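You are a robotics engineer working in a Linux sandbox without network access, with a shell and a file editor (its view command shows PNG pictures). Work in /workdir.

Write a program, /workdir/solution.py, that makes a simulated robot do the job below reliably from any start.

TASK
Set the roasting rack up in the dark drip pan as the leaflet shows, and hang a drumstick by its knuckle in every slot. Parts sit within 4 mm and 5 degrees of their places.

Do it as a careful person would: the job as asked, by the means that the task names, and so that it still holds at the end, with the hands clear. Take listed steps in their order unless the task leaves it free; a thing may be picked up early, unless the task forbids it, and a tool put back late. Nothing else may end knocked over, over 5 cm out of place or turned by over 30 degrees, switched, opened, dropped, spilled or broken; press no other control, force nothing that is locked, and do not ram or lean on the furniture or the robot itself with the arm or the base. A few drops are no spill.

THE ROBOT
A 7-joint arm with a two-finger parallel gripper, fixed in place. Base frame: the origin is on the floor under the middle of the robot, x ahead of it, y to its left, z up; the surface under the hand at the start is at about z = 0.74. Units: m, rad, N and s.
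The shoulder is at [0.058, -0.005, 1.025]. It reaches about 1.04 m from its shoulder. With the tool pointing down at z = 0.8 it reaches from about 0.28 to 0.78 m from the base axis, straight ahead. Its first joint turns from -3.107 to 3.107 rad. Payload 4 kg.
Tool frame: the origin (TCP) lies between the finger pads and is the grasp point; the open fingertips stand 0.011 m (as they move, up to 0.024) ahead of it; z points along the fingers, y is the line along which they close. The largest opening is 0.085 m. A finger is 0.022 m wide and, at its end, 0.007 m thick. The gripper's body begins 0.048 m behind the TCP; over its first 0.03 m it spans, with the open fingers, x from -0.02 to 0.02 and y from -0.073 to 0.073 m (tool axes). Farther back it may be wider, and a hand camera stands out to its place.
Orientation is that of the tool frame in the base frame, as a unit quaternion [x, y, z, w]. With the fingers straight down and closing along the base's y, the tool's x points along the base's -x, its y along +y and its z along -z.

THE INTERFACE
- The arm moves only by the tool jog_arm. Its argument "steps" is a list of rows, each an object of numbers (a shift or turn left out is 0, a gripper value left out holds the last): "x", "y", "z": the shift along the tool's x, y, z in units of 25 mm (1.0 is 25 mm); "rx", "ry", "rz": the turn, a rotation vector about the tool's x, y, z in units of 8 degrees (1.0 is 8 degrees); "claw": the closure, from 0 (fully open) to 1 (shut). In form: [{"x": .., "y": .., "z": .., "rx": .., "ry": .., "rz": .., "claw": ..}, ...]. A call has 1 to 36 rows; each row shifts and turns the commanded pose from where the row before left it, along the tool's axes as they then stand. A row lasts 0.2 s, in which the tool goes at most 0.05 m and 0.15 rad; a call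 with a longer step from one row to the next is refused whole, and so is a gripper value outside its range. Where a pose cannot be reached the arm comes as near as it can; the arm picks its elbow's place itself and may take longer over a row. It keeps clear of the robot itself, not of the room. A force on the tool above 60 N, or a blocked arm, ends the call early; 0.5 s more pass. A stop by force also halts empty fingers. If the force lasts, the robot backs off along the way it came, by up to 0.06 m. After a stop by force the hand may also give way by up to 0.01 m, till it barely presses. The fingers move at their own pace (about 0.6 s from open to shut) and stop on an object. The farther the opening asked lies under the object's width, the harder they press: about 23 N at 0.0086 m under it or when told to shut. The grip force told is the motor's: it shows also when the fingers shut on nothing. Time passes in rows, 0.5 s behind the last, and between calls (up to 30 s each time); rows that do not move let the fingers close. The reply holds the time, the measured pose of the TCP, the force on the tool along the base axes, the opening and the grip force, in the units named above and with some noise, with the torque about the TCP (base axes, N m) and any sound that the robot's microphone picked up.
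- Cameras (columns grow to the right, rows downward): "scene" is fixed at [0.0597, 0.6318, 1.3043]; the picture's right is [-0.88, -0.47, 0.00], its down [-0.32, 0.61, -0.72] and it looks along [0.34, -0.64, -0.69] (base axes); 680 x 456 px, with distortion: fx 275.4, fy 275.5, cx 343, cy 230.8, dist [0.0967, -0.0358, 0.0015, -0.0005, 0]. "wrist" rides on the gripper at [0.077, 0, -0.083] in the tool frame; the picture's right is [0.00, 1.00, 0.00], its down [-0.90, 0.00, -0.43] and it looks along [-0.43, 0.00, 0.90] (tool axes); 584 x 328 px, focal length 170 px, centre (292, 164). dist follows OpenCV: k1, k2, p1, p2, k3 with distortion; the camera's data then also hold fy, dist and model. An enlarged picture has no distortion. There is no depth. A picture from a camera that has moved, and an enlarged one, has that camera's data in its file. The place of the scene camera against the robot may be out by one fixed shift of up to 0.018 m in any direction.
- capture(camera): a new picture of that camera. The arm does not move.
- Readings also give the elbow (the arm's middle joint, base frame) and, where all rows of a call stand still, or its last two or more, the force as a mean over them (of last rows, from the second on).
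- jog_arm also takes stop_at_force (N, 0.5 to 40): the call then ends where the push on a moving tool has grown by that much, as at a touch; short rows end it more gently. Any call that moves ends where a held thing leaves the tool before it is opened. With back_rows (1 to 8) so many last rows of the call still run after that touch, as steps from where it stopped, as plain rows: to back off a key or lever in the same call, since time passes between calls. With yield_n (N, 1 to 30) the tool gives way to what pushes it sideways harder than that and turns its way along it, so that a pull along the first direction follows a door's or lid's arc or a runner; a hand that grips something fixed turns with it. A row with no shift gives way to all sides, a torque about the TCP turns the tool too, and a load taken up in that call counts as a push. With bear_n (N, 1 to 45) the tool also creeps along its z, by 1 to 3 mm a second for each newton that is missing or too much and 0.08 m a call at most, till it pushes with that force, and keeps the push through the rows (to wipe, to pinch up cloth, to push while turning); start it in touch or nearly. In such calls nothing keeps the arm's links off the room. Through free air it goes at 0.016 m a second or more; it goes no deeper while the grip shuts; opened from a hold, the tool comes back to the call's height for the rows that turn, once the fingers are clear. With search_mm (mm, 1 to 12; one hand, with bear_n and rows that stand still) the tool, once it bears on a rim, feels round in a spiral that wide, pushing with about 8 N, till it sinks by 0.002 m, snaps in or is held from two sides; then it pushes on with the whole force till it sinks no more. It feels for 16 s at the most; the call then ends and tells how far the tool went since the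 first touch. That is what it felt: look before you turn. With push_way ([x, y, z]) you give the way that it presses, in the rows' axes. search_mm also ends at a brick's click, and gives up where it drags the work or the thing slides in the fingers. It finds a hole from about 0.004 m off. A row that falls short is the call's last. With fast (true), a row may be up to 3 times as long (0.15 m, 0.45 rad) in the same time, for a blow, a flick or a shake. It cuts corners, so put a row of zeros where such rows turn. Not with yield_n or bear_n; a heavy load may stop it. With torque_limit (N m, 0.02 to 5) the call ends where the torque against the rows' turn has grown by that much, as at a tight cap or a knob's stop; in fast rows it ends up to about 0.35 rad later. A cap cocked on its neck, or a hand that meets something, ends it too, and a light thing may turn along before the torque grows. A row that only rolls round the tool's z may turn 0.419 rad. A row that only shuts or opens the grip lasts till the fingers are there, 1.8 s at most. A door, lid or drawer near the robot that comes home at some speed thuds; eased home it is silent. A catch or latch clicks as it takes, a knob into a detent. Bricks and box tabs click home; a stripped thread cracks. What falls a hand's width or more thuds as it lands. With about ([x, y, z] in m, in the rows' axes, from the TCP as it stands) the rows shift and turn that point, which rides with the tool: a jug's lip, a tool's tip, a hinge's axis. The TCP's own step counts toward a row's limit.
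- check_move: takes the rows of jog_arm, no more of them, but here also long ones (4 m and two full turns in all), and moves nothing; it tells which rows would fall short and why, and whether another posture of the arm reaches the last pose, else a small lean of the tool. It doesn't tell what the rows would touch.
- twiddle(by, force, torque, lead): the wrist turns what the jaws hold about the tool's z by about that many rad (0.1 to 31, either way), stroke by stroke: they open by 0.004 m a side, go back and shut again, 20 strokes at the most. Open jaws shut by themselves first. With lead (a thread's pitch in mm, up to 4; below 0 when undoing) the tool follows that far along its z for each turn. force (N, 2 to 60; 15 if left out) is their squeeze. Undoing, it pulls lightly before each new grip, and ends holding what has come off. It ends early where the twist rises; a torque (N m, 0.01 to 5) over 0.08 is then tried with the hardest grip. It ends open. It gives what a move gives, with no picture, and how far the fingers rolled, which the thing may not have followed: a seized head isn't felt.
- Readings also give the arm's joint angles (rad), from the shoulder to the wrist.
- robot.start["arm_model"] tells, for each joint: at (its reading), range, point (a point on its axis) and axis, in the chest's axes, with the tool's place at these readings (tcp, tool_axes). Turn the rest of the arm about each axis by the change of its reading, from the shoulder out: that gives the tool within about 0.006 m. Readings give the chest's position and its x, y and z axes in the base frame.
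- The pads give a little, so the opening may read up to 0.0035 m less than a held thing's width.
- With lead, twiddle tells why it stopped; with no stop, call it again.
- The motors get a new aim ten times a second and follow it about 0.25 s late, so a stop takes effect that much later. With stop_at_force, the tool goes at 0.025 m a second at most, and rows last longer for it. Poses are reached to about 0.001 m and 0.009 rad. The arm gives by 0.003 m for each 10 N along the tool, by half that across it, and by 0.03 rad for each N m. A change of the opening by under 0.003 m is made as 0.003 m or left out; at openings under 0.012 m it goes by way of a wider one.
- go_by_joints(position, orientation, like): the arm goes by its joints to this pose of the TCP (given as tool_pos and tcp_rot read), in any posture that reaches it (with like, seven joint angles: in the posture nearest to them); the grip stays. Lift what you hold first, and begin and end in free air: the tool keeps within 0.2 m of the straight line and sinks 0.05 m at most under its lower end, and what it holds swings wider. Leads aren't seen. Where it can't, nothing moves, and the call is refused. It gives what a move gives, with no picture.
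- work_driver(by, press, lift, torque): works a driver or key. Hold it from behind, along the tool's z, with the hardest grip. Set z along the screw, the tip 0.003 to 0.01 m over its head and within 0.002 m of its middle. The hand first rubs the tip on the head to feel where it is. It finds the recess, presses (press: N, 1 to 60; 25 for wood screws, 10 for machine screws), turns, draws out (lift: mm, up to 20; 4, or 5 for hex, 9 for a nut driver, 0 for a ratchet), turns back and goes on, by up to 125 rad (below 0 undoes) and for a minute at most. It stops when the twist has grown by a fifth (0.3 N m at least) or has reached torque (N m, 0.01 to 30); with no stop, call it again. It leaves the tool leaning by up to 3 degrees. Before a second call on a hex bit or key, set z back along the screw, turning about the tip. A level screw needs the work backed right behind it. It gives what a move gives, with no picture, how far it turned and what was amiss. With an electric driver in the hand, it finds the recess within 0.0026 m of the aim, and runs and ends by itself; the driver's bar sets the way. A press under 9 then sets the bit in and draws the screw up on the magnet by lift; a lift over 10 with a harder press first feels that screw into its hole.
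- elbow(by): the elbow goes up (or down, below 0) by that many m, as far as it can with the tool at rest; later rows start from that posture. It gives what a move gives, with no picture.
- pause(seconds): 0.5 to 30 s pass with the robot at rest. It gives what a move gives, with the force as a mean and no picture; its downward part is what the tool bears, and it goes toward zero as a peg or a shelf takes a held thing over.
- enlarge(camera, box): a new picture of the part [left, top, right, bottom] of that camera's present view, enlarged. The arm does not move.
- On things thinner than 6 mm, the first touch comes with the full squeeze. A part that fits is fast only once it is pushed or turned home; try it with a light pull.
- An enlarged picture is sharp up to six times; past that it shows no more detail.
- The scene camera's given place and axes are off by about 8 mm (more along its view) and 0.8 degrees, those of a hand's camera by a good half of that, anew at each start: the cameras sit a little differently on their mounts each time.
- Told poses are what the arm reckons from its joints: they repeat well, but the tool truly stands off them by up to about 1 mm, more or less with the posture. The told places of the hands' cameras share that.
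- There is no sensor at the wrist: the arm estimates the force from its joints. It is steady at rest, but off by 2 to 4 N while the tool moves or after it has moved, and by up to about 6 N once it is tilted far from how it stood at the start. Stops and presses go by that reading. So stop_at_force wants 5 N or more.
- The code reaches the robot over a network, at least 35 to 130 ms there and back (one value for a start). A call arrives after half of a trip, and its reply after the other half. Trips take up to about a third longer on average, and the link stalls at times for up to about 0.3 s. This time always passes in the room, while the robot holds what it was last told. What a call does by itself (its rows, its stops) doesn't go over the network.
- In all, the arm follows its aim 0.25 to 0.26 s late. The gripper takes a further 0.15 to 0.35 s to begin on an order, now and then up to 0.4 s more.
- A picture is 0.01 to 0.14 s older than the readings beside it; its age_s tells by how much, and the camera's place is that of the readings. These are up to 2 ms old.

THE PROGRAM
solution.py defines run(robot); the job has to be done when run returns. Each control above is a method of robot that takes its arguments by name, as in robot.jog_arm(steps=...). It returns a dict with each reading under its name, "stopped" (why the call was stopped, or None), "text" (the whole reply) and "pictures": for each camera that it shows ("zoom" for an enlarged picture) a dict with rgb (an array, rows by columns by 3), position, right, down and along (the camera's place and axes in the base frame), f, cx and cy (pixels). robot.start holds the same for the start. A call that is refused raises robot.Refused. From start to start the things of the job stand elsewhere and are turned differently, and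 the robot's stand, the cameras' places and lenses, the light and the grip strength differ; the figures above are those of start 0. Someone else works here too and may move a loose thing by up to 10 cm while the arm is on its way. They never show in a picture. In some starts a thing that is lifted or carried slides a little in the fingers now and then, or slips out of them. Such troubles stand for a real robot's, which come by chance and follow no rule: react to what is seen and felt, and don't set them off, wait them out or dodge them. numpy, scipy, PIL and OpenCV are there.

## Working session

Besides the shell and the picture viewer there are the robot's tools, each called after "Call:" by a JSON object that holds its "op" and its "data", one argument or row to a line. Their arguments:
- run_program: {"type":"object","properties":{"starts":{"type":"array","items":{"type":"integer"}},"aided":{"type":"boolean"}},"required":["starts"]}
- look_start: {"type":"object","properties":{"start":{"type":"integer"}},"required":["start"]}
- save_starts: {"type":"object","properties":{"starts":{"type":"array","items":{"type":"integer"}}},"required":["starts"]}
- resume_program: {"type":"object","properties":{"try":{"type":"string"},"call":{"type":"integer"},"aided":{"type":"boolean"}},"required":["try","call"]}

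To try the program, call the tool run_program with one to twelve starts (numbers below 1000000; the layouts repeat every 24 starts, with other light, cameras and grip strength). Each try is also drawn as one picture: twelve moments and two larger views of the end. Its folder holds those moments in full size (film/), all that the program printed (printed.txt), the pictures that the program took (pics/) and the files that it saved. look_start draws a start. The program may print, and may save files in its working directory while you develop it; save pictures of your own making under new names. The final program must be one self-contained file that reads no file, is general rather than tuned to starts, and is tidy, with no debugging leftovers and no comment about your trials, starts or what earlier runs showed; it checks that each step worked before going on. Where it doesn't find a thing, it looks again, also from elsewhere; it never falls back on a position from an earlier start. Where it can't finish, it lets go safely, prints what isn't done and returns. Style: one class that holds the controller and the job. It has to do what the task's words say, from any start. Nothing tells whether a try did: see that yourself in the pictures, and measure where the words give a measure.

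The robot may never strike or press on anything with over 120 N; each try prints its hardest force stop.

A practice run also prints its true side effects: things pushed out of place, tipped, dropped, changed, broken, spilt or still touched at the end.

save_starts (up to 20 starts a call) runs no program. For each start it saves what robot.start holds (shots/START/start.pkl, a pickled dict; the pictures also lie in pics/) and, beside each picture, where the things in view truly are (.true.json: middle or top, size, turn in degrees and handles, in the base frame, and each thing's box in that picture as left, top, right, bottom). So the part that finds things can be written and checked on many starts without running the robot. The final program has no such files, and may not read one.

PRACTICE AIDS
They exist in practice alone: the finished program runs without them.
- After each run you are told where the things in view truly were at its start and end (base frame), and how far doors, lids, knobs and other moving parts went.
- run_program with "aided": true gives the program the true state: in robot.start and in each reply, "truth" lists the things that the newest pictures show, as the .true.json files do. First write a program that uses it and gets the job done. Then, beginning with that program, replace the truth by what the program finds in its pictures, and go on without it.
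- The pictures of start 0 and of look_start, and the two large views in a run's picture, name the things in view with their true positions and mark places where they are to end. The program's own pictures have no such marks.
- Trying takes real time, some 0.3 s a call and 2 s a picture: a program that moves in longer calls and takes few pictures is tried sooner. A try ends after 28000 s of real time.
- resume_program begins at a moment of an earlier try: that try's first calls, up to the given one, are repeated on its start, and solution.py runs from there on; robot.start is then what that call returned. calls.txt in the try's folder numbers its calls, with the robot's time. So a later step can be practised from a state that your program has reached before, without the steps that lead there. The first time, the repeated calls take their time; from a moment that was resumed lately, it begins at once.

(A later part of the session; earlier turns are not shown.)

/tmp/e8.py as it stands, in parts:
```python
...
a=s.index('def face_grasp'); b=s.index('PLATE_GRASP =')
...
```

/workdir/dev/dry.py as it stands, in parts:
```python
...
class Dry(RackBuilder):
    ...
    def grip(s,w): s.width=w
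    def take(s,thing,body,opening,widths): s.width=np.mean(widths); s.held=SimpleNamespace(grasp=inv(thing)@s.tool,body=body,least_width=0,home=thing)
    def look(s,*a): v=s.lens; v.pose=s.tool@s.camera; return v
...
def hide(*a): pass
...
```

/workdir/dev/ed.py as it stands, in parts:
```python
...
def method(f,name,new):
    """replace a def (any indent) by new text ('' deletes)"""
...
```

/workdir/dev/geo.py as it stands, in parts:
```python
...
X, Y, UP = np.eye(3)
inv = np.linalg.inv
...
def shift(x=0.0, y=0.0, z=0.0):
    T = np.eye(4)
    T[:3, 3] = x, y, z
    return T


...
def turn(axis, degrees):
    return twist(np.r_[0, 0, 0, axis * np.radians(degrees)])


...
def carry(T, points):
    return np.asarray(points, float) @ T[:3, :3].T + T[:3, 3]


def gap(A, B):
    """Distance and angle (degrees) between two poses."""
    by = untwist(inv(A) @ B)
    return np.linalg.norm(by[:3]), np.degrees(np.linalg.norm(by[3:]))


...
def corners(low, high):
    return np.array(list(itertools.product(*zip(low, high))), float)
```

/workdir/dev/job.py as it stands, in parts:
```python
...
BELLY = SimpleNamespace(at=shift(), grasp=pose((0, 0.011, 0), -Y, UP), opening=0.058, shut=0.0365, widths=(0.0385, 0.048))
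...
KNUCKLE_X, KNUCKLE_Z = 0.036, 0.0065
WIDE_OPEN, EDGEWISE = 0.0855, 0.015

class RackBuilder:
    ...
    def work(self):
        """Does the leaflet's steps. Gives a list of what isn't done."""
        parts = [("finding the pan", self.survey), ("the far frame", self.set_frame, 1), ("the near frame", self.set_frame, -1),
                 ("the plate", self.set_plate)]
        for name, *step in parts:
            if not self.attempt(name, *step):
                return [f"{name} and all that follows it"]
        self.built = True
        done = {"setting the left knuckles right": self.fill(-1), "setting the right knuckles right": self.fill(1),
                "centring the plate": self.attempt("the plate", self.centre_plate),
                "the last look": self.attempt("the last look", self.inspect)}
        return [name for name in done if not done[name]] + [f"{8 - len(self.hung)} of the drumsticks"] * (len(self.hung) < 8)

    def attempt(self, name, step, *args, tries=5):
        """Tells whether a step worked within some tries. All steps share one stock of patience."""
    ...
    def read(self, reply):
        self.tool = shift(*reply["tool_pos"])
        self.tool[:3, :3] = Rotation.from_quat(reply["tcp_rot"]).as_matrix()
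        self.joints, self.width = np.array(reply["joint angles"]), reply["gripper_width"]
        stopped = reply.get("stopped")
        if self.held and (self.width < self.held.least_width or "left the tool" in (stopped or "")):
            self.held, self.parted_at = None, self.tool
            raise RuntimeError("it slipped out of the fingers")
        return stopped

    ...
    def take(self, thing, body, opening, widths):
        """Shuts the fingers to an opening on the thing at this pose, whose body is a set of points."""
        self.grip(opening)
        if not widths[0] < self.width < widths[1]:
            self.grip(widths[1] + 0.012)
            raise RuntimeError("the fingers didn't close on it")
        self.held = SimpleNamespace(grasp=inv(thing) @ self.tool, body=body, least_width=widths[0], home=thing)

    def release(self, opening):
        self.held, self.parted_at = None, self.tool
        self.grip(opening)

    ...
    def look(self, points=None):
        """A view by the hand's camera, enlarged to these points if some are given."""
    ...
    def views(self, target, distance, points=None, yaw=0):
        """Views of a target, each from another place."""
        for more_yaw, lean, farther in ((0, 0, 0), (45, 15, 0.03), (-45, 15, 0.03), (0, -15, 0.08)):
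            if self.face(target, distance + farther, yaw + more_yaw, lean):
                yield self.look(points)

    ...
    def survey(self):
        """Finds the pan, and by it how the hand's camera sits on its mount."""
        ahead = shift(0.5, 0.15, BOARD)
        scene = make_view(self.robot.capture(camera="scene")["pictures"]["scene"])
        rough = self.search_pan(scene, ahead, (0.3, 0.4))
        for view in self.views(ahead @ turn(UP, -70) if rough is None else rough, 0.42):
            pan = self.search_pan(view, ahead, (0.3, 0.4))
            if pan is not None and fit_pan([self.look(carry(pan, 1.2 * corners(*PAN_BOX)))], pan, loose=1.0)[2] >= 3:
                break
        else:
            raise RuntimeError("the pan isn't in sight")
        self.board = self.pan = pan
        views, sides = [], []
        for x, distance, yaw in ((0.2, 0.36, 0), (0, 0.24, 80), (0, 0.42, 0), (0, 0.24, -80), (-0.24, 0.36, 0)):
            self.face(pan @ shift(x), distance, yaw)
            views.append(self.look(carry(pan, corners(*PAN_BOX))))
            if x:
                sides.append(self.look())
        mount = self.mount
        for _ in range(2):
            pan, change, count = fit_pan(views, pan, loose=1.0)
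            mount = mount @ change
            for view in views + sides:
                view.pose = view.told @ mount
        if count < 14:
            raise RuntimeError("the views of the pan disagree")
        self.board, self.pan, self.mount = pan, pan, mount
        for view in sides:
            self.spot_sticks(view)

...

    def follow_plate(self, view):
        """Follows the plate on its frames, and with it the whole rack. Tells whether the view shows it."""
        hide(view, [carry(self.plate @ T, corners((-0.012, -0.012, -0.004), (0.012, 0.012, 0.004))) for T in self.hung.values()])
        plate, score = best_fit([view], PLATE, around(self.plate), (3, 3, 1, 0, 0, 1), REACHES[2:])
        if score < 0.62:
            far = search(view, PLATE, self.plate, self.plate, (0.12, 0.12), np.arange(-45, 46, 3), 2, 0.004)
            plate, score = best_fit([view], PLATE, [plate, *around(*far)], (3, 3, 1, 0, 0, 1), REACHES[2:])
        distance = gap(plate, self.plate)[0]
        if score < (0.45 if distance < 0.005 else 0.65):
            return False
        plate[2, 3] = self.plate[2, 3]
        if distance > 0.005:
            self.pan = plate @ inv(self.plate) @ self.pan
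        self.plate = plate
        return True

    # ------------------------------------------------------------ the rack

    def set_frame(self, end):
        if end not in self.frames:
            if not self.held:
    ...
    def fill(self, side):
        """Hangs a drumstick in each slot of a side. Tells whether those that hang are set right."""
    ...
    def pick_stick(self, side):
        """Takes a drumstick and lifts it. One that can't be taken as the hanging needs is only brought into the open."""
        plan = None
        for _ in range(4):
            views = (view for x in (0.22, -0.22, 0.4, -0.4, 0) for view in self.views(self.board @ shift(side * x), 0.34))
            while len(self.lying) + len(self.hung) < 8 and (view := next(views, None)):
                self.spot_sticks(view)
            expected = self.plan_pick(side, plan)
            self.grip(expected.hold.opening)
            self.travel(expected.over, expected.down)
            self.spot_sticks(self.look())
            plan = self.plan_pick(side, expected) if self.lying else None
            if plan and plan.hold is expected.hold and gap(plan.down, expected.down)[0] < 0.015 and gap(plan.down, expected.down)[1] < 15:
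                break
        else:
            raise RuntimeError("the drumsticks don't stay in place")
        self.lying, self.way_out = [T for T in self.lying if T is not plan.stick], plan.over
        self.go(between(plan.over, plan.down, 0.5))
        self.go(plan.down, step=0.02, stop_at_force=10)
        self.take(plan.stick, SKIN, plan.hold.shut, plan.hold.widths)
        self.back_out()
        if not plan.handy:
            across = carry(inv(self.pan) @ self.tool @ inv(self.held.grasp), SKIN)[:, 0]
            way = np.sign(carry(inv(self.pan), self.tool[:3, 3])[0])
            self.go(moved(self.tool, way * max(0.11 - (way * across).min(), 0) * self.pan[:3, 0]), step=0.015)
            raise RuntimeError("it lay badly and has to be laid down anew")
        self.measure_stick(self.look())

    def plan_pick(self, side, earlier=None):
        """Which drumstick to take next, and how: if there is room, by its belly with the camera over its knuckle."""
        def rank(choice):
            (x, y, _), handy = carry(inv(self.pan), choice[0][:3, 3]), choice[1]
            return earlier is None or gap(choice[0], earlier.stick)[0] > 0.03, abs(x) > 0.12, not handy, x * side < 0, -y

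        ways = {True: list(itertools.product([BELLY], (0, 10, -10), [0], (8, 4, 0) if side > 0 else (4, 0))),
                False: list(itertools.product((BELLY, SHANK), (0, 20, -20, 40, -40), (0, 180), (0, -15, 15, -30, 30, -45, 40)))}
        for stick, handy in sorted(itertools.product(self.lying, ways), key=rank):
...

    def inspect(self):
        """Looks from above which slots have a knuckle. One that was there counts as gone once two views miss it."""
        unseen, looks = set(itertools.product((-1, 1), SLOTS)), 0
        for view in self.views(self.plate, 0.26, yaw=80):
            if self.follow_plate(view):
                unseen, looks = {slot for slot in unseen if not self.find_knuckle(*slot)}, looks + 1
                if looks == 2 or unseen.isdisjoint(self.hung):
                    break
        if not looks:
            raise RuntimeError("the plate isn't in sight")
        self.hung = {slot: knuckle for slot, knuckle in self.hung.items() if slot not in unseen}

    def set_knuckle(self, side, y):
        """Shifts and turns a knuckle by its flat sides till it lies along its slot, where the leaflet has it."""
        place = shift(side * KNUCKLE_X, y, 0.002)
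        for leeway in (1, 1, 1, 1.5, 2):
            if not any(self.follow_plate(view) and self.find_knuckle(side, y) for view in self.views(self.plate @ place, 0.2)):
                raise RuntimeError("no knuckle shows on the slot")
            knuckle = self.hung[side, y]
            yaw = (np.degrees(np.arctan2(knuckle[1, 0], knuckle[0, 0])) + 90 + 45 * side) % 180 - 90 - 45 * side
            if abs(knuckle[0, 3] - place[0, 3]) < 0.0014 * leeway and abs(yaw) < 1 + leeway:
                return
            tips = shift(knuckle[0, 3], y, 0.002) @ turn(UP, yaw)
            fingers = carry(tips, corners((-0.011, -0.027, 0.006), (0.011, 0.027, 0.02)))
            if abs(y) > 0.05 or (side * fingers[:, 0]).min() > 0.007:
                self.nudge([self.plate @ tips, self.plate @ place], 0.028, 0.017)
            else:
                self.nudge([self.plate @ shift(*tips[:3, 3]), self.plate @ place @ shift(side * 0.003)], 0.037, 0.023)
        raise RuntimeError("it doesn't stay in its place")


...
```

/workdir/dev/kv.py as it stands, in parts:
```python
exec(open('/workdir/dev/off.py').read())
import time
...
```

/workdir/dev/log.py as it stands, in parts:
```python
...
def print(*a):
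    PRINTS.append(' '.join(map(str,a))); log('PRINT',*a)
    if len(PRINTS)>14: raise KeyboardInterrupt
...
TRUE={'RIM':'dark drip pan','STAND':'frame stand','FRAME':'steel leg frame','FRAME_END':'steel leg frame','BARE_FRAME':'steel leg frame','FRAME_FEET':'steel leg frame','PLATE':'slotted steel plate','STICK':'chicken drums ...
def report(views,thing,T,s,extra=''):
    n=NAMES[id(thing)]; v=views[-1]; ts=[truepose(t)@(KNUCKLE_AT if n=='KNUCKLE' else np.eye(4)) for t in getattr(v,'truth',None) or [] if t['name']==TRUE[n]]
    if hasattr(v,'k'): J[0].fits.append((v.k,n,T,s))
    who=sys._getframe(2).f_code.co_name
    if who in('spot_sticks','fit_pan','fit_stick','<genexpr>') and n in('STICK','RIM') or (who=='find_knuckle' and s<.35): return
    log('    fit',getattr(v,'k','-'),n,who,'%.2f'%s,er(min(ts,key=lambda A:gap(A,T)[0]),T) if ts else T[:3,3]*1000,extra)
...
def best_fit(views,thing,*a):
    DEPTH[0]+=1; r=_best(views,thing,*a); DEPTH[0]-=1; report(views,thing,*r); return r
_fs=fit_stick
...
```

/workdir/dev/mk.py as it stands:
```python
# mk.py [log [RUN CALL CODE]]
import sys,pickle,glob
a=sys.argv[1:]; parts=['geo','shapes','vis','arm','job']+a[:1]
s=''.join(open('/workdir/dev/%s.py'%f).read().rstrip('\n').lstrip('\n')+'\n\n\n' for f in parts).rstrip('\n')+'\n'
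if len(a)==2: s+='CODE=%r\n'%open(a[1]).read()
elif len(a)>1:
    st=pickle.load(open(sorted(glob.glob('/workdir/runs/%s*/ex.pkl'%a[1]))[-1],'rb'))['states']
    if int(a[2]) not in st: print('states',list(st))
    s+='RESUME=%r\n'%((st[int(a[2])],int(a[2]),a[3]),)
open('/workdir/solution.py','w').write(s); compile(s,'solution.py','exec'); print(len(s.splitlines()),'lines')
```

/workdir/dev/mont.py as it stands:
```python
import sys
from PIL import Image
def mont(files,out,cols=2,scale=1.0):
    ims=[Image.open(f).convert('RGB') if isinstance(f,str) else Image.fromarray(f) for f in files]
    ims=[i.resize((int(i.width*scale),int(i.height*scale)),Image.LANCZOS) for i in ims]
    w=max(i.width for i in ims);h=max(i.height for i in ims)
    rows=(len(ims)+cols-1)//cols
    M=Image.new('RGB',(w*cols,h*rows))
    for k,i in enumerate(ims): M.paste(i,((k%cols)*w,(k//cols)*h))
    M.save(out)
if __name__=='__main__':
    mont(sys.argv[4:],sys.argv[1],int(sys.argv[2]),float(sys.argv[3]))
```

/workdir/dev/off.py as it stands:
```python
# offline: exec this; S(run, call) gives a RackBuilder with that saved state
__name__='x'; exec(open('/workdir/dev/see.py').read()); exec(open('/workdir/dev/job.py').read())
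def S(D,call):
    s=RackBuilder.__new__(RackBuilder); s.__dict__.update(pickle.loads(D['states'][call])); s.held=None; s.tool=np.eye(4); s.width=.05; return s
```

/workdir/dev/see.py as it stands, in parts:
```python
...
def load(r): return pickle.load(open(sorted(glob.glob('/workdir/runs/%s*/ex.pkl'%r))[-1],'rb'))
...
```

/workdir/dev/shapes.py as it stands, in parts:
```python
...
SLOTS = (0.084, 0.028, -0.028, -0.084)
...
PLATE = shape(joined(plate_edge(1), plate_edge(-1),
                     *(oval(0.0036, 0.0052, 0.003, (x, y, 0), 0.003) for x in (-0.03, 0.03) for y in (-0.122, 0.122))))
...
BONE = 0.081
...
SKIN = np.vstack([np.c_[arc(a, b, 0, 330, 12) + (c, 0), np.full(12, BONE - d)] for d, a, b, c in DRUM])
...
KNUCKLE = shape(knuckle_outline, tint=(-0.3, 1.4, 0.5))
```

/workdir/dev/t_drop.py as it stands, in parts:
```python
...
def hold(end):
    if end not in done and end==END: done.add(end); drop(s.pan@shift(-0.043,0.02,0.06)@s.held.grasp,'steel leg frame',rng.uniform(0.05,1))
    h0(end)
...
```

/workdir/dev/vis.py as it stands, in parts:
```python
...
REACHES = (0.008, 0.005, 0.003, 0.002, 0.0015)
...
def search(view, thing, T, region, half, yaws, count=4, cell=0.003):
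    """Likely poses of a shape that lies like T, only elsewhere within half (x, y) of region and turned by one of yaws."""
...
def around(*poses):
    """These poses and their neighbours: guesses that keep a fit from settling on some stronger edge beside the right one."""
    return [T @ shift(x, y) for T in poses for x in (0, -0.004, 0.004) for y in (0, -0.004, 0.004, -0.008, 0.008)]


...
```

```bash
cd /workdir; awk '/^hang \[1.0, 0.028\] t=961/{p=1} p{print; if(++n>42) exit}' runs/037_start76/log.txt | cut -c1-150; echo ......; awk '/^hang \[1.0, 0.028\] t=1056/{p=1} p{print}' runs/037_start76/log.txt | grep -vE "KNUCKLE|PLATE|sticks|pinch" | cut -c1-130 | head -40
```

```text
hang [1.0, 0.028] t=961 call=495
    sticks 156 3 true 3 [0, 0, 0]
    pick [207. -39.  20.] handy lean 15
    sticks 157 3 true 3 [1, 0, 0]
    pick [208. -39.  20.] handy lean 14
    took w 43.1 F 19.0
    fit 158 STICK measure_stick 0.97 [ 1.   0.4 -0.1 -0.1 -0.3  0.3] 
    inhand [ 0.5 -0.6  0.6 -7.8 -0.3  0.4]
PRINT Trouble with a drumstick: it can't be hung as it is held
recover [] t=982 call=505
put_down [] t=982 call=505
    fit 159 PLATE follow_plate 0.91 [0.3 0.2 1.4 0.  0.  0.1] 
    fit 160 KNUCKLE find_knuckle 0.95 [-0.2  0.2  0.6  0.   0.   7.8] 
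    fit 160 KNUCKLE find_knuckle 0.59 [0.2 0.7 0.6 0.  0.  6.7] 
    fit 161 KNUCKLE find_knuckle 0.79 [ 0.4 -0.6  0.6  0.   0.   1.5] 
    fit 161 KNUCKLE find_knuckle 0.52 [ 0.3 -0.7  0.6  0.   0.   3.4] 
    fit 163 KNUCKLE find_knuckle 1.00 [-0.3  0.   0.6  0.   0.   1.9] 
    fit 163 KNUCKLE find_knuckle 0.89 [-0.3  0.   0.6  0.   0.   0.6] 
    fit 164 KNUCKLE find_knuckle 0.97 [ 0.  -1.2  0.6  0.   0.  -1.1] 
    fit 164 KNUCKLE find_knuckle 0.78 [-0.2 -1.2  0.6  0.   0.  -3.6] 
    fit 166 KNUCKLE find_knuckle 0.38 [  9.5 -52.9   0.6   0.    0.   33.3] 
    fit 167 KNUCKLE find_knuckle 0.70 [-0.1 -0.5  0.6  0.   0.  -4.2] 
    fit 167 KNUCKLE find_knuckle 0.45 [-0.1 -0.3  0.6  0.   0.  -5.5] 
    knuckles -1,84:36.4/-6 -1,28:36.3/-3 -1,-28:35.5/2 -1,-84:37.6/8 1,84:36.2/3
hang [1.0, 0.028] t=993 call=519
    sticks 168 3 true 3 [0, 0, 0]
    pick [214. -39.  20.] handy lean 15
    sticks 169 3 true 3 [1, 1, 0]
    pick [215. -40.  20.] handy lean 14
    took w 43.1 F 19.7
    fit 170 STICK measure_stick 0.99 [ 0.6  0.3  0.4 -0.7  0.3  0.5] 
    inhand [ 0.4 -1.2  0.2 -8.1 -0.2  0.5]
PRINT Trouble with a drumstick: it can't be hung as it is held
recover [] t=1014 call=529
put_down [] t=1014 call=529
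    fit 171 PLATE follow_plate 0.91 [0.3 0.3 1.5 0.  0.  0.1] 
    fit 172 KNUCKLE find_knuckle 0.92 [-0.1 -0.   0.6  0.   0.   6.7] 
    fit 172 KNUCKLE find_knuckle 0.68 [0.4 0.5 0.6 0.  0.  5.4] 
    fit 173 KNUCKLE find_knuckle 0.80 [ 0.2 -0.6  0.6  0.   0.   1.1] 
    fit 173 KNUCKLE find_knuckle 0.52 [ 0.1 -0.8  0.6  0.   0.   4.6] 
    fit 175 KNUCKLE find_knuckle 1.00 [-0.4  0.2  0.6  0.   0.   0.6] 
    fit 175 KNUCKLE find_knuckle 0.89 [-0.4  0.1  0.6  0.   0.   0.3] 
    fit 176 KNUCKLE find_knuckle 0.97 [ 0.  -1.3  0.6  0.   0.  -0.9] 
......
hang [1.0, 0.028] t=1056 call=567
    pick [214. -38.  20.] handy lean 15
    pick [215. -39.  20.] handy lean 14
    took w 43.1 F 19.0
    fit 194 STICK measure_stick 0.96 [ 0.6  0.9 -0.2 -0.1  0.4  0.1] 
    inhand [ 0.4 -0.2  0.4 -7.9 -0.5  0.2]
PRINT Trouble with a drumstick: it can't be hung as it is held
recover [] t=1077 call=577
put_down [] t=1077 call=577
    knuckles -1,84:36.6/-6 -1,28:36.1/2 -1,-28:35.6/1 -1,-84:37.6/8 1,84:36.1/3 1,28:45.3/38
hang [1.0, -0.028] t=1088 call=591
    pick [ 215. -111.   20.] handy lean 14
    pick [ 215. -111.   20.] handy lean 14
    took w 43.1 F 19.7
    fit 205 STICK measure_stick 0.98 [ 0.4  0.5 -0.1 -0.7  0.   0.7] 
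    inhand [ 0.4 -1.1  0.7 -7.7 -0.4  0.7]
    plan tilt 10 roll -30 m 0.36
    fit 206 STICK measure_stick 0.98 [-2.1  0.3  0.2 -2.2  5.2 -0.4] 
    inhand [-0.2 -1.   1.1 -8.5 -0.1  0.5]
    plan tilt 10 roll -30 m 0.37
    fit 207 STICK measure_stick 0.95 [-1.6  0.2  0.2 -1.7  4.8  0.1] 
    inhand [-0.  -0.2  1.5 -7.5 -0.4  1.1]
set_knuckle [1.0, -0.028] t=1118 call=610
nudge [0.028, 0.017] t=1126 call=616
hang [1.0, -0.084] t=1146 call=627
    pick [215. -40.  20.] handy lean 14
    pick [215. -40.  20.] handy lean 14
    took w 43.1 F 18.8
    fit 213 STICK measure_stick 0.96 [ 0.6  1.  -0.9 -0.2 -0.1  0.4] 
    inhand [ 0.8  0.7  0.6 -8.2 -0.7  0.5]
    plan tilt 26 roll -10 m 0.21
    fit 214 STICK measure_stick 0.98 [-0.6  0.6  0.3 -1.4  3.9 -1.4] 
    inhand [ 0.4  0.3  0.9 -9.  -0.8  0.9]
    plan tilt 26 roll -10 m 0.23
    fit 215 STICK measure_stick 0.95 [-1.4  0.8  0.  -0.2  4.1 -1.5] 
    inhand [ 0.4  1.3  1.1 -7.9 -0.8  1.3]
set_knuckle [1.0, -0.084] t=1174 call=644
nudge [0.028, 0.017] t=1180 call=648
nudge [0.028, 0.017] t=1198 call=659
set_knuckle [1.0, 0.084] t=1218 call=670
```

```bash
cd /workdir; grep -n "knuckles" -B14 runs/037_start76/log.txt | grep -E "KNUCKLE" | awk '$NF!="" {print}' | grep -E "\[ *-?[0-9.]+ +-?[1-9][0-9]\." | cut -c1-110 | tail -8; python dev/see.py 037_start76 2 1.3 156 159 201 222
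```

```text
318-    fit 154 KNUCKLE find_knuckle 0.40 [  9.6 -52.8   0.6   0.    0.   34.1] 
342-    fit 166 KNUCKLE find_knuckle 0.38 [  9.5 -52.9   0.6   0.    0.   33.3] 
366-    fit 178 KNUCKLE find_knuckle 0.37 [  9.5 -53.2   0.6   0.    0.   32.9] 
390-    fit 190 KNUCKLE find_knuckle 0.40 [  9.2 -52.8   0.6   0.    0.   35.1] 
414-    fit 202 KNUCKLE find_knuckle 0.46 [  9.7 -52.8   0.6   0.    0.   34.4] 
494-    fit 239 KNUCKLE find_knuckle 0.40 [  9.7 -52.9   0.6   0.    0.   34. ] 
520-    fit 258 KNUCKLE find_knuckle 0.45 [  9.3 -52.9   0.6   0.    0.   36.5] 
549-    fit 273 KNUCKLE find_knuckle 0.35 [  7.  -55.1   0.6   0.    0.   72.8] 
```

View /workdir/m1.png

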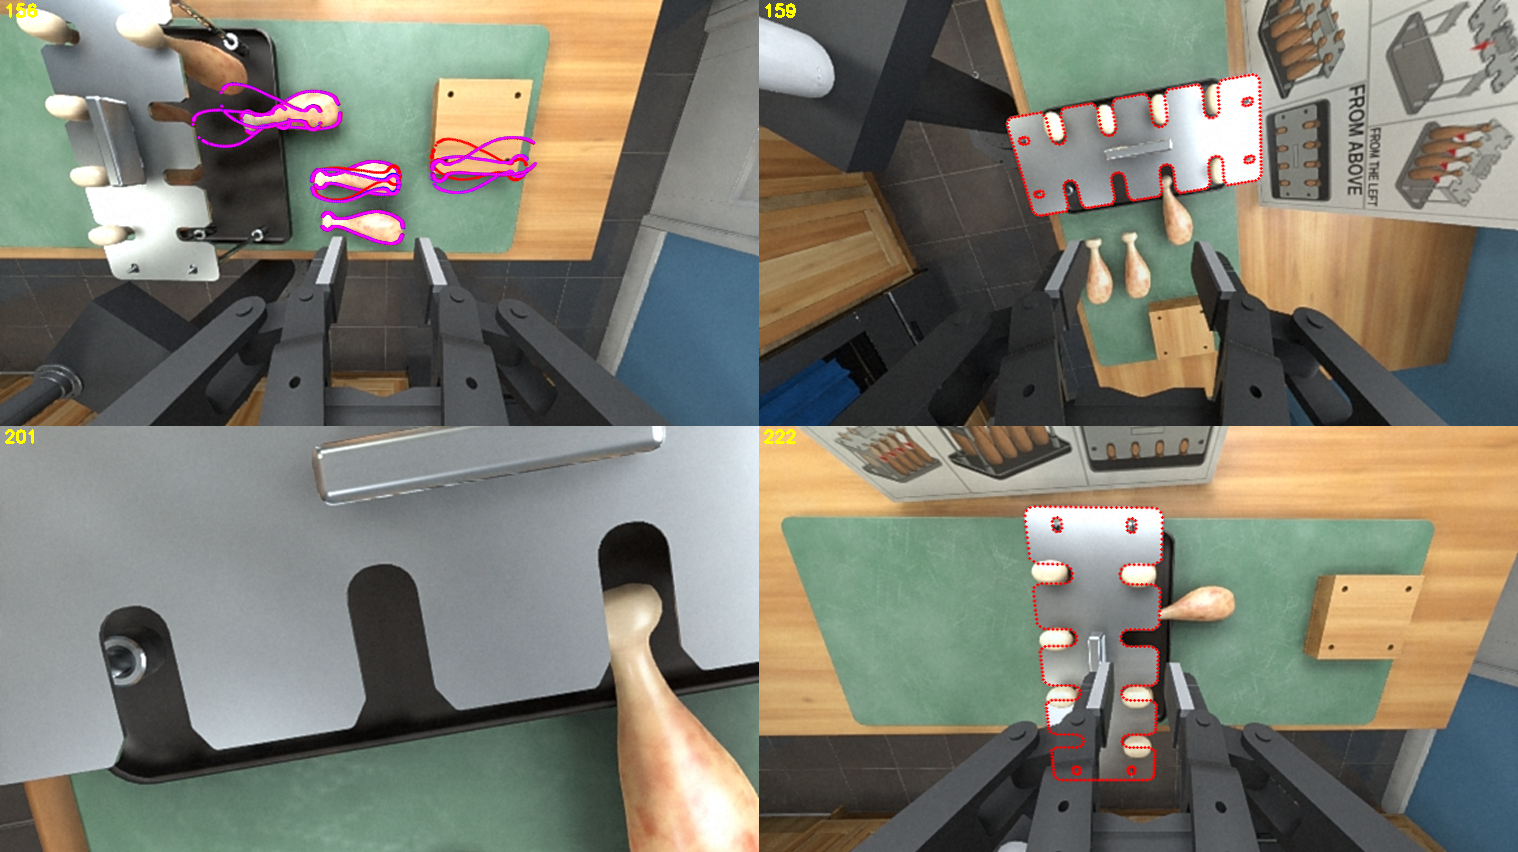

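```bash
cd /workdir; awk '/^hang \[-1.0, 0.084\] t=172/{p=1} p{print; if(++n>12) exit}' runs/037_start51/log.txt | cut -c1-130; echo ....; awk '/^hang \[-1.0, -0.028\] t=361/{p=1} p{print; if(++n>26) exit}' runs/037_start74/log.txt | cut -c1-130; echo ....; awk '/^hang \[-1.0, -0.028\] t=600/{p=1} p{print; if(++n>60) exit}' runs/037_start76/log.txt | grep -vE "KNUCKLE|sticks" | cut -c1-130 | head -28
```

```text
hang [-1.0, 0.084] t=172 call=89
    pick [-204.  113.   20.] handy lean 11
    sticks 26 8 true 8 [0, 0, 0, 0, 1, 1, 2, 2]
    pick [-205.  112.   20.] handy lean 10
    took w 43.2 F 20.0
    fit 27 STICK measure_stick 0.92 [ 0.4  0.3 -1.   0.4 -0.2  0.1] 
    inhand [ 0.7 -0.5 -0.1 -2.7 -0.4  0.5]
    plan tilt 10 roll -39 m 0.36
    fit 28 STICK measure_stick 0.95 [ 1.8  0.1  0.8 -1.8 -3.9  1.4] 
    inhand [ 0.4 -0.4  0.9 -4.  -0.5  0.9]
    fit 28 PLATE follow_plate 0.62 [-0.5 -0.7 -0.3  0.   0.   0.2] 
    fit 28 PLATE follow_plate 0.55 [ -0.2 111.6  -0.6   0.    0.    0.1] 
PRINT Trouble with a drumstick: the plate isn't where it was
....
hang [-1.0, -0.028] t=361 call=195
    sticks 55 6 true 6 [2, 5, 1, 0, 0, 0]
    pick [-246.   16.   20.] handy lean 10
    sticks 56 6 true 6 [2, 5, 1, 0, 0, 0]
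    pick [-246.   16.   20.] handy lean 10
    took w 40.3 F 16.8
    fit 57 STICK measure_stick 0.71 [  8.7  -5.4  -1.4  18.2 -19.3   5.2] 
    inhand [ 2.2 -5.  -2.6 15.4 -0.9  0.2]
    plan tilt 13 roll 0 m 0.26
    fit 58 STICK measure_stick 0.76 [  5.8  -4.6  -0.2 -10.5  -0.4  70.6] 
    inhand [-0.1 -4.1 -0.6 -4.2 -0.5  0. ]
    fit 58 PLATE follow_plate 0.78 [-3.9  0.5  0.9  0.   0.   0.7] 
    plan tilt 10 roll 1 m 0.33
    fit 59 STICK measure_stick 0.58 [  6.4  -9.   -0.7 -28.   -3.   72.1] 
    inhand [ -0.5 -10.8   0.6 -33.4  -2.    0.5]
    fit 59 PLATE follow_plate 0.76 [-0.9 -0.5  0.8  0.   0.   0.6] 
    plan tilt 10 roll -10 m 0.42
    fit 60 STICK measure_stick 0.57 [  1.  -14.7   0.8  11.3  46.   46.3] 
    inhand [  1.2 -15.5   3.1   8.5  -1.1   1.4]
    fit 60 PLATE follow_plate 0.93 [-0.6 -1.1  1.2  0.   0.   0.6] 
    plan tilt 10 roll 0 m 0.29
PRINT Trouble with a drumstick: it doesn't stay still in the fingers
recover [] t=401 call=213
put_down [] t=401 call=213
    CLEAR -1.3 ()
    MOVED chicken drumstick [0.439, 0.359, 0.771] 64.0 97
    fit 61 PLATE follow_plate 0.95 [ 1.  -0.8  1.6  0.   0.   0.4] 
....
hang [-1.0, -0.028] t=600 call=282
    pick [-214.  -21.   20.] handy lean 11
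    pick [-214.  -20.   20.] handy lean 10
    took w 40.9 F 12.9
    fit 87 STICK measure_stick 0.61 [ -5.5  -4.5  39.2 131.5  -8.3  23. ] 
    inhand [-0.5 -8.4  0.5 29.9  1.   0.6]
PRINT Trouble with a drumstick: it can't be hung as it is held
recover [] t=623 call=292
put_down [] t=623 call=292
    fit 88 PLATE follow_plate 0.92 [0.4 0.1 1.5 0.  0.  0. ] 
    knuckles -1,84:36.5/-5 -1,28:36.4/-2
hang [-1.0, -0.028] t=647 call=307
    pick [-204.  -20.   20.] handy lean 10
    pick [-205.  -21.   20.] handy lean 10
    took w 40.9 F 11.6
    fit 99 STICK measure_stick 0.80 [ -5.4   1.1  37.8 155.9  -2.6  24.9] 
    inhand [-0.9 -1.8  0.4  5.   1.6  0.1]
    plan tilt 10 roll -10 m 0.27
    REFUSED go_by_joints it found no way there; nothing moved [0.27, 0.45, -0.3, 2.19, -1.26, 0.19, -0.02] [0.46, 0.51, -0.27, 2.2
    fit 100 STICK measure_stick 0.77 [-2.5  1.  -0.1 -5.3  2.6 71.2] 
    inhand [-1.6 -1.9  0.  -3.2  1.2  0.4]
    fit 100 PLATE follow_plate 0.82 [ 1.4 -1.1  1.   0.   0.   0.3] 
    plan tilt 10 roll -10 m 0.29
    fit 101 STICK measure_stick 0.77 [ -2.2  -2.   -2.4 -32.4  -7.8  71.7] 
    inhand [-1.2 -5.  -1.5 12.8  0.5  0.1]
PRINT Trouble with a drumstick: it slid in the fingers
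recover [] t=694 call=330
put_down [] t=696 call=331
```

```bash
cd /workdir; python - <<'E'
import sys; sys.path.insert(0,'/workdir/dev'); from ed import *
method('job','follow_plate','''
    def follow_plate(self, view):
        """Follows the plate on its frames, and with it the whole rack. Tells whether the view shows it."""
        hide(view, [carry(self.plate @ T, corners((-0.012, -0.012, -0.004), (0.012, 0.012, 0.004))) for T in self.hung.values()])
        spread = (3, 3, 1, 0, 0, 1)
        plate, score = best_fit([view], PLATE, around(self.plate), spread, REACHES[2:])
        if score < 0.62:
            guesses = search(view, PLATE, self.plate, self.plate, (0.12, 0.12), np.arange(-45, 46, 3), 2, 0.004)
            elsewhere = best_fit([view], PLATE, around(*guesses), spread, REACHES[2:])
            if elsewhere[1] > score + 0.15:
                plate, score = elsewhere
        distance = gap(plate, self.plate)[0]
        if score < (0.45 if distance < 0.005 else 0.65):
            return False
        plate[2, 3] = self.plate[2, 3]
        if distance > 0.005:
            self.pan = plate @ inv(self.plate) @ self.pan
        self.plate = plate
        return True
''')
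method('job','find_knuckle','''
    def see_knuckle(self, side, y):
        """The pose, in the plate's axes, of what looks most like a knuckle on a slot, and how much it does."""
        slot, spread = self.plate @ shift(side * KNUCKLE_X, y, KNUCKLE_Z), (2, 2, 0, 0, 0, 20)
        view = self.look(carry(slot, corners((-0.025, -0.02, 0), (0.025, 0.02, 0.008))))
        guesses = [slot @ shift(side * x) @ turn(UP, yaw) for x in np.arange(-0.008, 0.017, 0.004) for yaw in (0, 45, 90, 135)]
        knuckle, score = best_fit([view], KNUCKLE, guesses, spread, (0.004, 0.003, 0.002, 0.0015))
        guesses = [knuckle @ turn(UP, yaw) for yaw in (0, -6, 6)]
        return inv(self.plate) @ best_fit([view], KNUCKLE, guesses, spread, (0.001, 0.0007, 0.0005))[0], score

    def find_knuckle(self, side, y):
        """Looks at a slot from near by and notes its knuckle. Tells whether there is one; it takes two views to deny it."""
        looks = 0
        for view in self.views(self.plate @ shift(side * KNUCKLE_X, y, 0.002), 0.2):
            if self.follow_plate(view):
                (knuckle, score), looks = self.see_knuckle(side, y), looks + 1
                if score > 0.6:
                    self.hung[side, y] = knuckle
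                    return True
                if looks == 2:
                    break
        if not looks:
            raise RuntimeError("the plate isn't in sight")
        self.hung.pop((side, y), None)
        return False
''')
method('job','inspect','''
    def inspect(self):
        """Looks from above which slots have a knuckle, and from near by where that isn't plainly as expected."""
        if not any(self.follow_plate(view) for view in self.views(self.plate, 0.26, yaw=80)):
            raise RuntimeError("the plate isn't in sight")
        scores = {slot: self.see_knuckle(*slot)[1] for slot in itertools.product((-1, 1), SLOTS)}
        for slot, score in scores.items():
            if score < 0.6 if slot in self.hung else score > 0.4:
                self.find_knuckle(*slot)
''')
sub('job','''            if not any(self.follow_plate(view) and self.find_knuckle(side, y) for view in self.views(self.plate @ place, 0.2)):
''','''            if not self.find_knuckle(side, y):
''')
sub('job','''        def rank(choice):
            (x, y, _), handy = carry(inv(self.pan), choice[0][:3, 3]), choice[1]
            return earlier is None or gap(choice[0], earlier.stick)[0] > 0.03, abs(x) > 0.12, not handy, x * side < 0, -y
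''','''        def rank(choice):
            stick, handy = choice
            (x, y, _), knuckle = carry(inv(self.pan) @ stick, ((0, 0, 0), BONE * UP))
            in_the_way = abs(x) < 0.16 or abs(knuckle[0]) < 0.1
            return earlier is None or gap(stick, earlier.stick)[0] > 0.03, not in_the_way, not handy, x * side < 0, -y
''')
sub('job','''        self.take(plan.stick, SKIN, plan.hold.shut, plan.hold.widths)
''','''        self.take(plan.stick, SKIN, plan.hold.shut, plan.hold.widths)
        if plan.hold is BELLY and self.width < FLAT_BELLY:
            self.release(BELLY.opening)
            self.take(plan.stick, SKIN, BELLY.shut - 0.0028, BELLY.widths)
''')
sub('job','WIDE_OPEN, EDGEWISE = 0.0855, 0.015','WIDE_OPEN, EDGEWISE, FLAT_BELLY = 0.0855, 0.015, 0.0413')
sub('job','''        done = {"setting the left knuckles right": self.fill(-1), "setting the right knuckles right": self.fill(1),
                "centring the plate": self.attempt("the plate", self.centre_plate),
                "the last look": self.attempt("the last look", self.inspect)}
''','''        for _ in range(2):
            done = {"setting the left knuckles right": self.fill(-1), "setting the right knuckles right": self.fill(1),
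                    "centring the plate": self.attempt("the plate", self.centre_plate),
                    "the last look": self.attempt("the last look", self.inspect)}
            if len(self.hung) == 8 and all(done.values()):
                break
''')
sub('log',"(who=='find_knuckle' and s<.35)","(who=='see_knuckle' and (s<.35 or len(a)>1 and a[-1][0]<.002))")
sub('log',"def report(views,thing,T,s,extra=''):","def report(views,thing,T,s,extra='',a=()):")
sub('log',"DEPTH[0]-=1; report(views,thing,*r); return r","DEPTH[0]-=1; report(views,thing,*r,a=a); return r")
E
grep -h "took w" runs/03[17]*/log.txt runs/029*/log.txt | awk '$3>30{printf "%.1f\n",$3}' | sort -n | uniq -c | tr '\n' ' '; echo; for d in runs/037*; do grep -h "took w" $d/log.txt | awk '$3>30{printf "%s/%s ",$3,$5}' | cut -c1-130; echo; done | grep .
```

```text
      1 39.1       1 40.3       1 40.8       4 40.9       1 41.2       3 41.3       2 41.5       4 41.7       3 42.0       2 42.1       2 42.3       5 42.4       4 42.5      27 42.8      20 42.9      12 43.1      50 43.2       8 43.3       8 43.5      18 43.7 
43.2/20.0 43.2/20.3 43.2/20.0 43.2/20.2 43.2/19.9 42.5/18.4 43.2/20.0 43.2/20.2 43.2/19.6 
43.7/16.0 43.2/15.9 43.2/16.5 43.2/17.4 43.2/16.1 43.2/16.0 43.2/15.8 43.7/16.4 
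42.8/25.2 42.8/24.9 42.8/23.4 42.8/25.1 42.5/19.6 42.8/25.6 42.8/26.2 42.8/25.9 
42.0/32.0 41.5/21.6 41.3/19.7 41.3/20.4 43.2/20.9 41.5/31.0 40.8/28.3 42.0/21.4 
43.2/21.5 43.2/22.0 43.2/22.2 43.2/21.0 43.2/21.9 43.2/22.0 43.2/22.5 43.2/22.4 
42.9/23.7 42.9/24.1 42.9/23.9 42.9/24.5 42.4/18.2 42.9/24.6 42.9/24.1 42.9/24.1 
43.3/16.7 43.3/16.7 43.3/16.4 43.3/16.6 41.2/10.3 43.3/16.4 43.3/16.3 43.3/17.2 42.8/13.1 43.3/17.0 
42.8/25.9 42.8/25.7 42.4/24.3 42.4/24.5 42.8/25.7 42.8/25.3 42.8/24.9 42.8/26.2 
42.9/27.2 42.0/22.2 42.9/26.7 40.3/16.8 40.9/16.2 42.9/27.4 42.3/29.8 42.9/27.0 42.9/27.7 42.9/27.6 42.3/25.7 
43.1/19.3 43.1/19.7 43.1/19.2 39.1/7.9 40.9/12.9 40.9/11.6 40.9/11.2 43.1/20.1 43.1/19.2 43.1/19.4 43.1/19.0 43.1/19.7 43.1/19.5 4
```

```bash
cd /workdir; python - <<'E'
import sys; sys.path.insert(0,'/workdir/dev'); from ed import *
sub('job','''        if plan.hold is BELLY and self.width < FLAT_BELLY:
            self.release(BELLY.opening)
            self.take(plan.stick, SKIN, BELLY.shut - 0.0028, BELLY.widths)
''','''        lack = (self.width - plan.hold.shut) * (FIRM_GRIP / max(self.squeeze, 1) - 1)
        if lack > 0.0012:
            self.release(plan.hold.opening)
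            self.take(plan.stick, SKIN, plan.hold.shut - min(lack, 0.003), plan.hold.widths)
''')
sub('job','WIDE_OPEN, EDGEWISE, FLAT_BELLY = 0.0855, 0.015, 0.0413','WIDE_OPEN, EDGEWISE = 0.0855, 0.015\nFIRM_GRIP = 22  # newtons: holds a drumstick and doesn\'t crush it')
sub('job','''self.joints, self.width = np.array(reply["joint angles"]), reply["gripper_width"]''','''self.joints, self.width, self.squeeze = np.array(reply["joint angles"]), reply["gripper_width"], reply["gripper_force"]''')
sub('dry',"s.width=np.mean(widths);","s.width=np.mean(widths); s.squeeze=22;")
E
grep -n "^hang \[1.0, 0.028\]" runs/037_start76/log.txt | head -3; python dev/mk.py log 037_start76 495 "
s.parted_at=s.tool; s.upset=True
print(s.fill(1), s.attempt('p',s.centre_plate), s.attempt('i',s.inspect), len(s.hung))"
```

```text
297:hang [1.0, 0.028] t=936 call=474
322:hang [1.0, 0.028] t=961 call=495
346:hang [1.0, 0.028] t=993 call=519
1562 lines
```

Call:
{"op": "resume_program", "data": {
  "try": "037_start76",
  "call": 495,
  "aided": true
}}

```text
start 76: the program ran to its end; ended at 1441 s after 290 calls; force stops 0; side effects: none; picture: runs/038_start76/film.png
truly, at the start (base frame, m): dark drip pan middle [0.561, 0.19, 0.767], turned -46.0 degrees; steel leg frame middle [0.797, -0.068, 0.824], turned -46.0 degrees; steel leg frame middle [0.854, -0.012, 0.824], turned -46.0 degrees; slotted steel plate middle [0.291, 0.526, 0.764], turned 21.0 degrees; chicken drumstick middle [0.346, 0.251, 0.77], turned 47.0 degrees; chicken drumstick middle [0.402, 0.299, 0.77], turned 45.0 degrees; chicken drumstick middle [0.452, 0.349, 0.77], turned 40.0 degrees; chicken drumstick middle [0.511, 0.402, 0.77], turned 43.0 degrees; chicken drumstick middle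 [0.62, -0.026, 0.77], turned -140.0 degrees; chicken drumstick middle [0.664, 0.028, 0.77], turned -134.0 degrees; chicken drumstick middle [0.725, 0.078, 0.77], turned -136.0 degrees; chicken drumstick middle [0.775, 0.128, 0.77], turned -132.0 degrees; green cutting board middle [0.561, 0.19, 0.746], turned -46.0 degrees; drumstick rack leaflet middle [0.707, 0.45, 0.873], turned -42.0 degrees
truly, at the end (base frame, m): dark drip pan middle [0.561, 0.19, 0.767], turned -46.0 degrees; steel leg frame middle [0.473, 0.105, 0.822], turned -46.0 degrees; steel leg frame middle [0.648, 0.275, 0.822], turned -46.0 degrees; slotted steel plate middle [0.561, 0.19, 0.89], turned -46.0 degrees; chicken drumstick middle [0.475, 0.159, 0.834], turned -51.0 degrees; chicken drumstick middle [0.557, 0.236, 0.834], turned -45.0 degrees; chicken drumstick middle [0.525, 0.106, 0.834], turned 134.0 degrees; chicken drumstick middle [0.597, 0.275, 0.834], turned -46.0 degrees; chicken drumstick middle [0.565, 0.146, 0.834], turned -46.0 degrees; chicken drumstick middle [0.606, 0.185, 0.834], turned -47.0 degrees; chicken drumstick middle [0.193, 0.49, 0.758], turned 113.0 degrees; chicken drumstick middle [0.646, 0.223, 0.834], turned -46.0 degrees; green cutting board middle [0.561, 0.19, 0.746], turned -46.0 degrees; drumstick rack leaflet middle [0.707, 0.45, 0.873], turned -42.0 degrees; frame stand middle [0.827, -0.039, 0.767], turned -45.0 degrees
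a drumstick: the held thing left the tool; the commanded pose is now the measured one | a drumstick: no knuckle shows on the slot | a drumstick: it lay badly and has to be laid down anew | True True True 7
```

```bash
cd /workdir; grep -vE "KNUCKLE|PLATE|sticks|pinch" runs/038_start76/log.txt | cut -c1-130 | head -40
```

```text
recover [] t=964 call=495
    knuckles -1,84:36.3/-5 -1,-84:37.3/8 1,84:36.5/5
hang [1.0, 0.084] t=988 call=517
hang [1.0, 0.028] t=988 call=517
    STOP 1076.3 the held thing left the tool; the commanded pose is now the measured one 
PRINT Trouble with a drumstick: the held thing left the tool; the commanded pose is now the measured one
recover [] t=1076 call=550
    MOVED chicken drumstick [0.193, 0.49, 0.758] 113.0 96
    knuckles -1,84:36.3/-5 -1,-84:37.3/8 1,84:36.5/5 -1,28:35.7/0
hang [1.0, 0.028] t=1093 call=563
    pick [206. -39.  20.] handy lean 15
    pick [207. -39.  20.] handy lean 14
    took w 43.1 F 19.3
    fit 48 STICK measure_stick 0.96 [ 1.1  0.9 -0.4 -0.4 -0.2  1. ] 
    inhand [ 0.4  0.4  1.3 -8.1 -0.5  0.6]
    plan tilt 10 roll -30 m 0.34
    fit 49 STICK measure_stick 0.96 [-1.4 -1.   0.6 -3.2  4.8 -1.3] 
    inhand [ 0.2 -0.6  1.5 -9.  -0.5  0.7]
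    plan tilt 10 roll -30 m 0.36
    fit 50 STICK measure_stick 0.92 [-1.7  0.1  0.  -1.   4.7 -0.5] 
    inhand [ 0.3  0.5  2.  -7.7 -0.6  1.3]
set_knuckle [1.0, 0.028] t=1151 call=593
nudge [0.028, 0.017] t=1159 call=599
hang [1.0, -0.028] t=1178 call=610
    pick [ 215. -111.   20.] handy lean 14
    pick [ 215. -111.   20.] handy lean 14
    took w 43.1 F 19.7
    fit 56 STICK measure_stick 0.99 [ 1.   0.4  0.3 -0.6 -0.3  0.5] 
    inhand [ 0.6 -0.1 -0.6 -7.4 -0.5  0.6]
    plan tilt 10 roll -30 m 0.36
    fit 57 STICK measure_stick 0.90 [-1.7  0.   0.2 -2.8  4.9 -0.1] 
    inhand [ 0.5 -0.9 -0.  -8.7 -0.6  1.1]
    plan tilt 10 roll -30 m 0.38
    fit 58 STICK measure_stick 0.93 [-1.   0.9  0.2 -1.8  4.8 -0.1] 
    inhand [ 0.2  0.4  0.1 -7.3 -0.6  1.6]
set_knuckle [1.0, -0.028] t=1208 call=629
nudge [0.028, 0.017] t=1217 call=635
hang [1.0, -0.084] t=1236 call=646
    pick [-224.  -17.   20.] handy lean 14
    pick [-225.  -17.   20.] handy lean 14
```

```bash
cd /workdir; head -32 runs/038_start76/log.txt | cut -c1-120; python dev/see.py 038_start76 3 0.9 0 9 10 13 19 22
```

```text
recover [] t=964 call=495
    fit 0 PLATE follow_plate 0.78 [0.5 0.  1.6 0.  0.  0.1] 
    fit 1 KNUCKLE see_knuckle 0.72 [-0.4 -1.4  0.6  0.   0.  -2.8] 
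    fit 4 KNUCKLE see_knuckle 0.95 [-0.2 -0.4  0.6  0.   0.   9.1] 
    fit 5 KNUCKLE see_knuckle 0.81 [ 0.3 -1.3  0.6  0.   0.   4.4] 
    fit 9 PLATE follow_plate 0.69 [ 0.7 -0.2  1.3  0.   0.   0.2] 
    fit 11 PLATE follow_plate 0.68 [0.7 0.7 1.4 0.  0.  0. ] 
    fit 13 PLATE follow_plate 0.69 [0.4 0.1 1.3 0.  0.  0.2] 
    fit 15 PLATE follow_plate 0.66 [ 0.6 -0.1  1.5  0.   0.   0.1] 
    knuckles -1,84:36.3/-5 -1,-84:37.3/8 1,84:36.5/5
hang [1.0, 0.084] t=988 call=517
hang [1.0, 0.028] t=988 call=517
    sticks 17 2 true 3 [432, 2, 0]
    sticks 18 2 true 3 [432, 0, 0]
    sticks 19 2 true 3 [432, 0, 0]
    sticks 20 2 true 3 [432, 0, 0]
    sticks 21 2 true 3 [432, 0, 0]
    sticks 22 2 true 3 [432, 0, 0]
    sticks 23 2 true 3 [432, 0, 0]
    sticks 24 2 true 3 [432, 0, 0]
    sticks 25 2 true 3 [431, 1, 0]
    sticks 26 2 true 3 [431, 1, 0]
    sticks 27 2 true 3 [430, 1, 1]
    sticks 28 3 true 3 [7, 1, 1]
    sticks 29 3 true 3 [5, 1, 1]
    sticks 30 3 true 3 [6, 1, 1]
    STOP 1076.3 the held thing left the tool; the commanded pose is now the measured one 
PRINT Trouble with a drumstick: the held thing left the tool; the commanded pose is now the measured one
recover [] t=1076 call=550
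    MOVED chicken drumstick [0.193, 0.49, 0.758] 113.0 96
    fit 31 PLATE follow_plate 0.91 [0.5 0.2 1.5 0.  0.  0.1] 
    fit 32 KNUCKLE see_knuckle 0.74 [-0.6 -1.2  0.6  0.   0.  -5.1] 
```

View /workdir/m1.png

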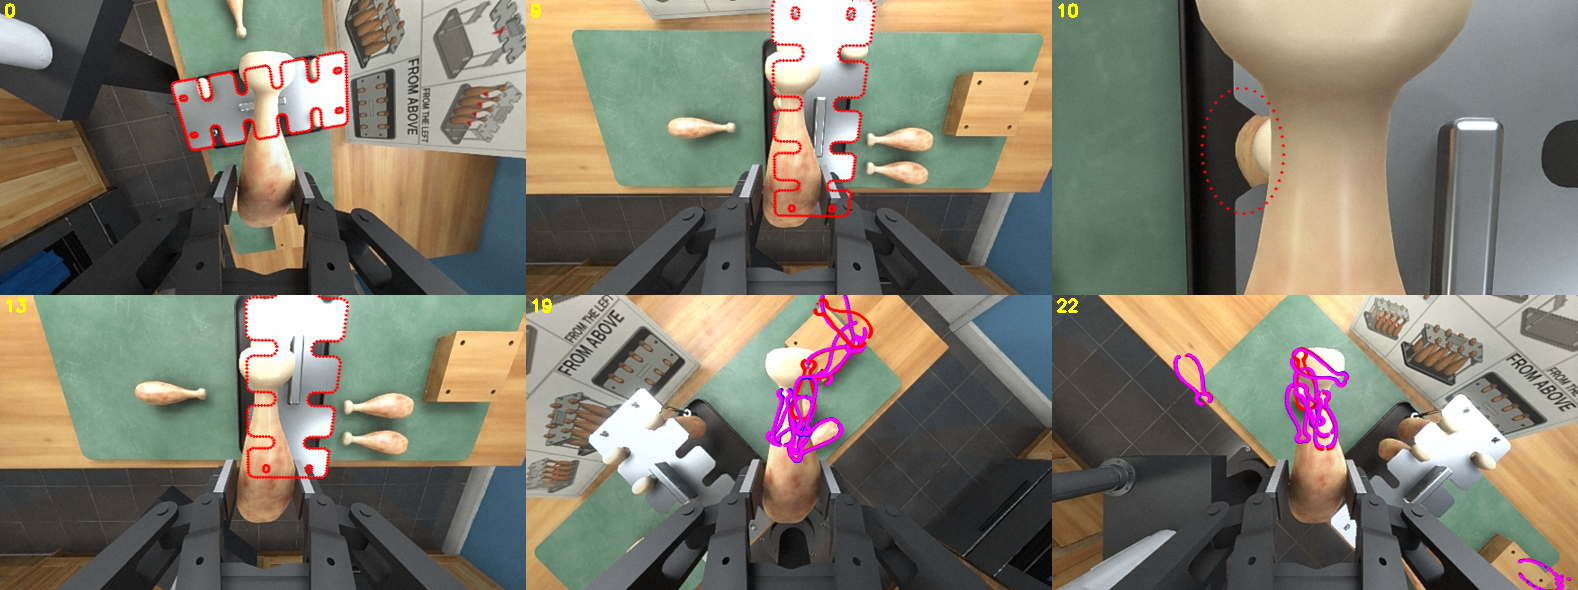

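```bash
cd /workdir; cat > /tmp/a.py <<'E'
exec(open('/workdir/dev/off.py').read())
D=load('037_start76'); s=S(D,519); print([np.rint(1000*carry(inv(s.pan),T[:3,3])) for T in s.lying])
p=s.plan_pick(1); print(np.rint(1000*carry(inv(s.pan),p.stick[:3,3])),p.handy,p.hold is BELLY,np.degrees(np.arccos(-p.down[2,2])))
E
python /tmp/a.py; cat dev/t_drop.py
```

```text
[array([ 215., -111.,   20.]), array([125.,  46.,  22.])]
[125.  46.  22.] False True 5.451137313300345
rng=np.random.default_rng(int(s.robot.start['pictures']['wrist']['rgb'].sum()))
done=set()
def drop(b,name,part):
    route=plan_route(s.arm,s.joints,posture(s.arm,[b],s.joints)[0],0,True)
    s.travel(between(s.tool,b,part)); log('DROP',name,part,1000*carry(inv(s.pan),s.tool[:3,3]))
    s.release(s.width+0.008); s.robot.pause(seconds=1); s.grip(0.01); s.jog(moved(s.tool,0.06*UP))
    ts=[t for t in s.robot.capture(camera='scene')['truth'] if t['name']==name]
    if ts: t=max(ts,key=lambda t:t['tilt']); print('drop',np.rint(1000*carry(inv(s.pan),t['centre'])),t['tilt'])
    raise RuntimeError('')
h0,p0=s.hold_over_pan,s.seat_plate
def hold(end):
    if end not in done and end==END: done.add(end); drop(s.pan@shift(-0.043,0.02,0.06)@s.held.grasp,'steel leg frame',rng.uniform(0.05,1))
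    h0(end)
def seat():
    if 0 not in done:
        done.add(0); s.go(moved(s.tool,(s.pan[2,3]+0.2-s.tool[2,3])*UP)); drop(s.pan@shift(0,0,.18)@(np.eye(4) if (s.tool@inv(s.held.grasp))[:3,1]@s.pan[:3,1]>0 else turn(UP,180))@s.held.grasp,'slotted steel plate',rng.uniform(0.25,0.9))
    p0()
END=(1,-1)[rng.integers(2)]
s.hold_over_pan,s.seat_plate=hold,seat
ok=all(s.attempt(*a) for a in [("pan", s.survey), ("far", s.set_frame, 1), ("near", s.set_frame, -1), ("plate", s.set_plate)]); s.let_go(); print('OK' if ok else 'FAILED')
```

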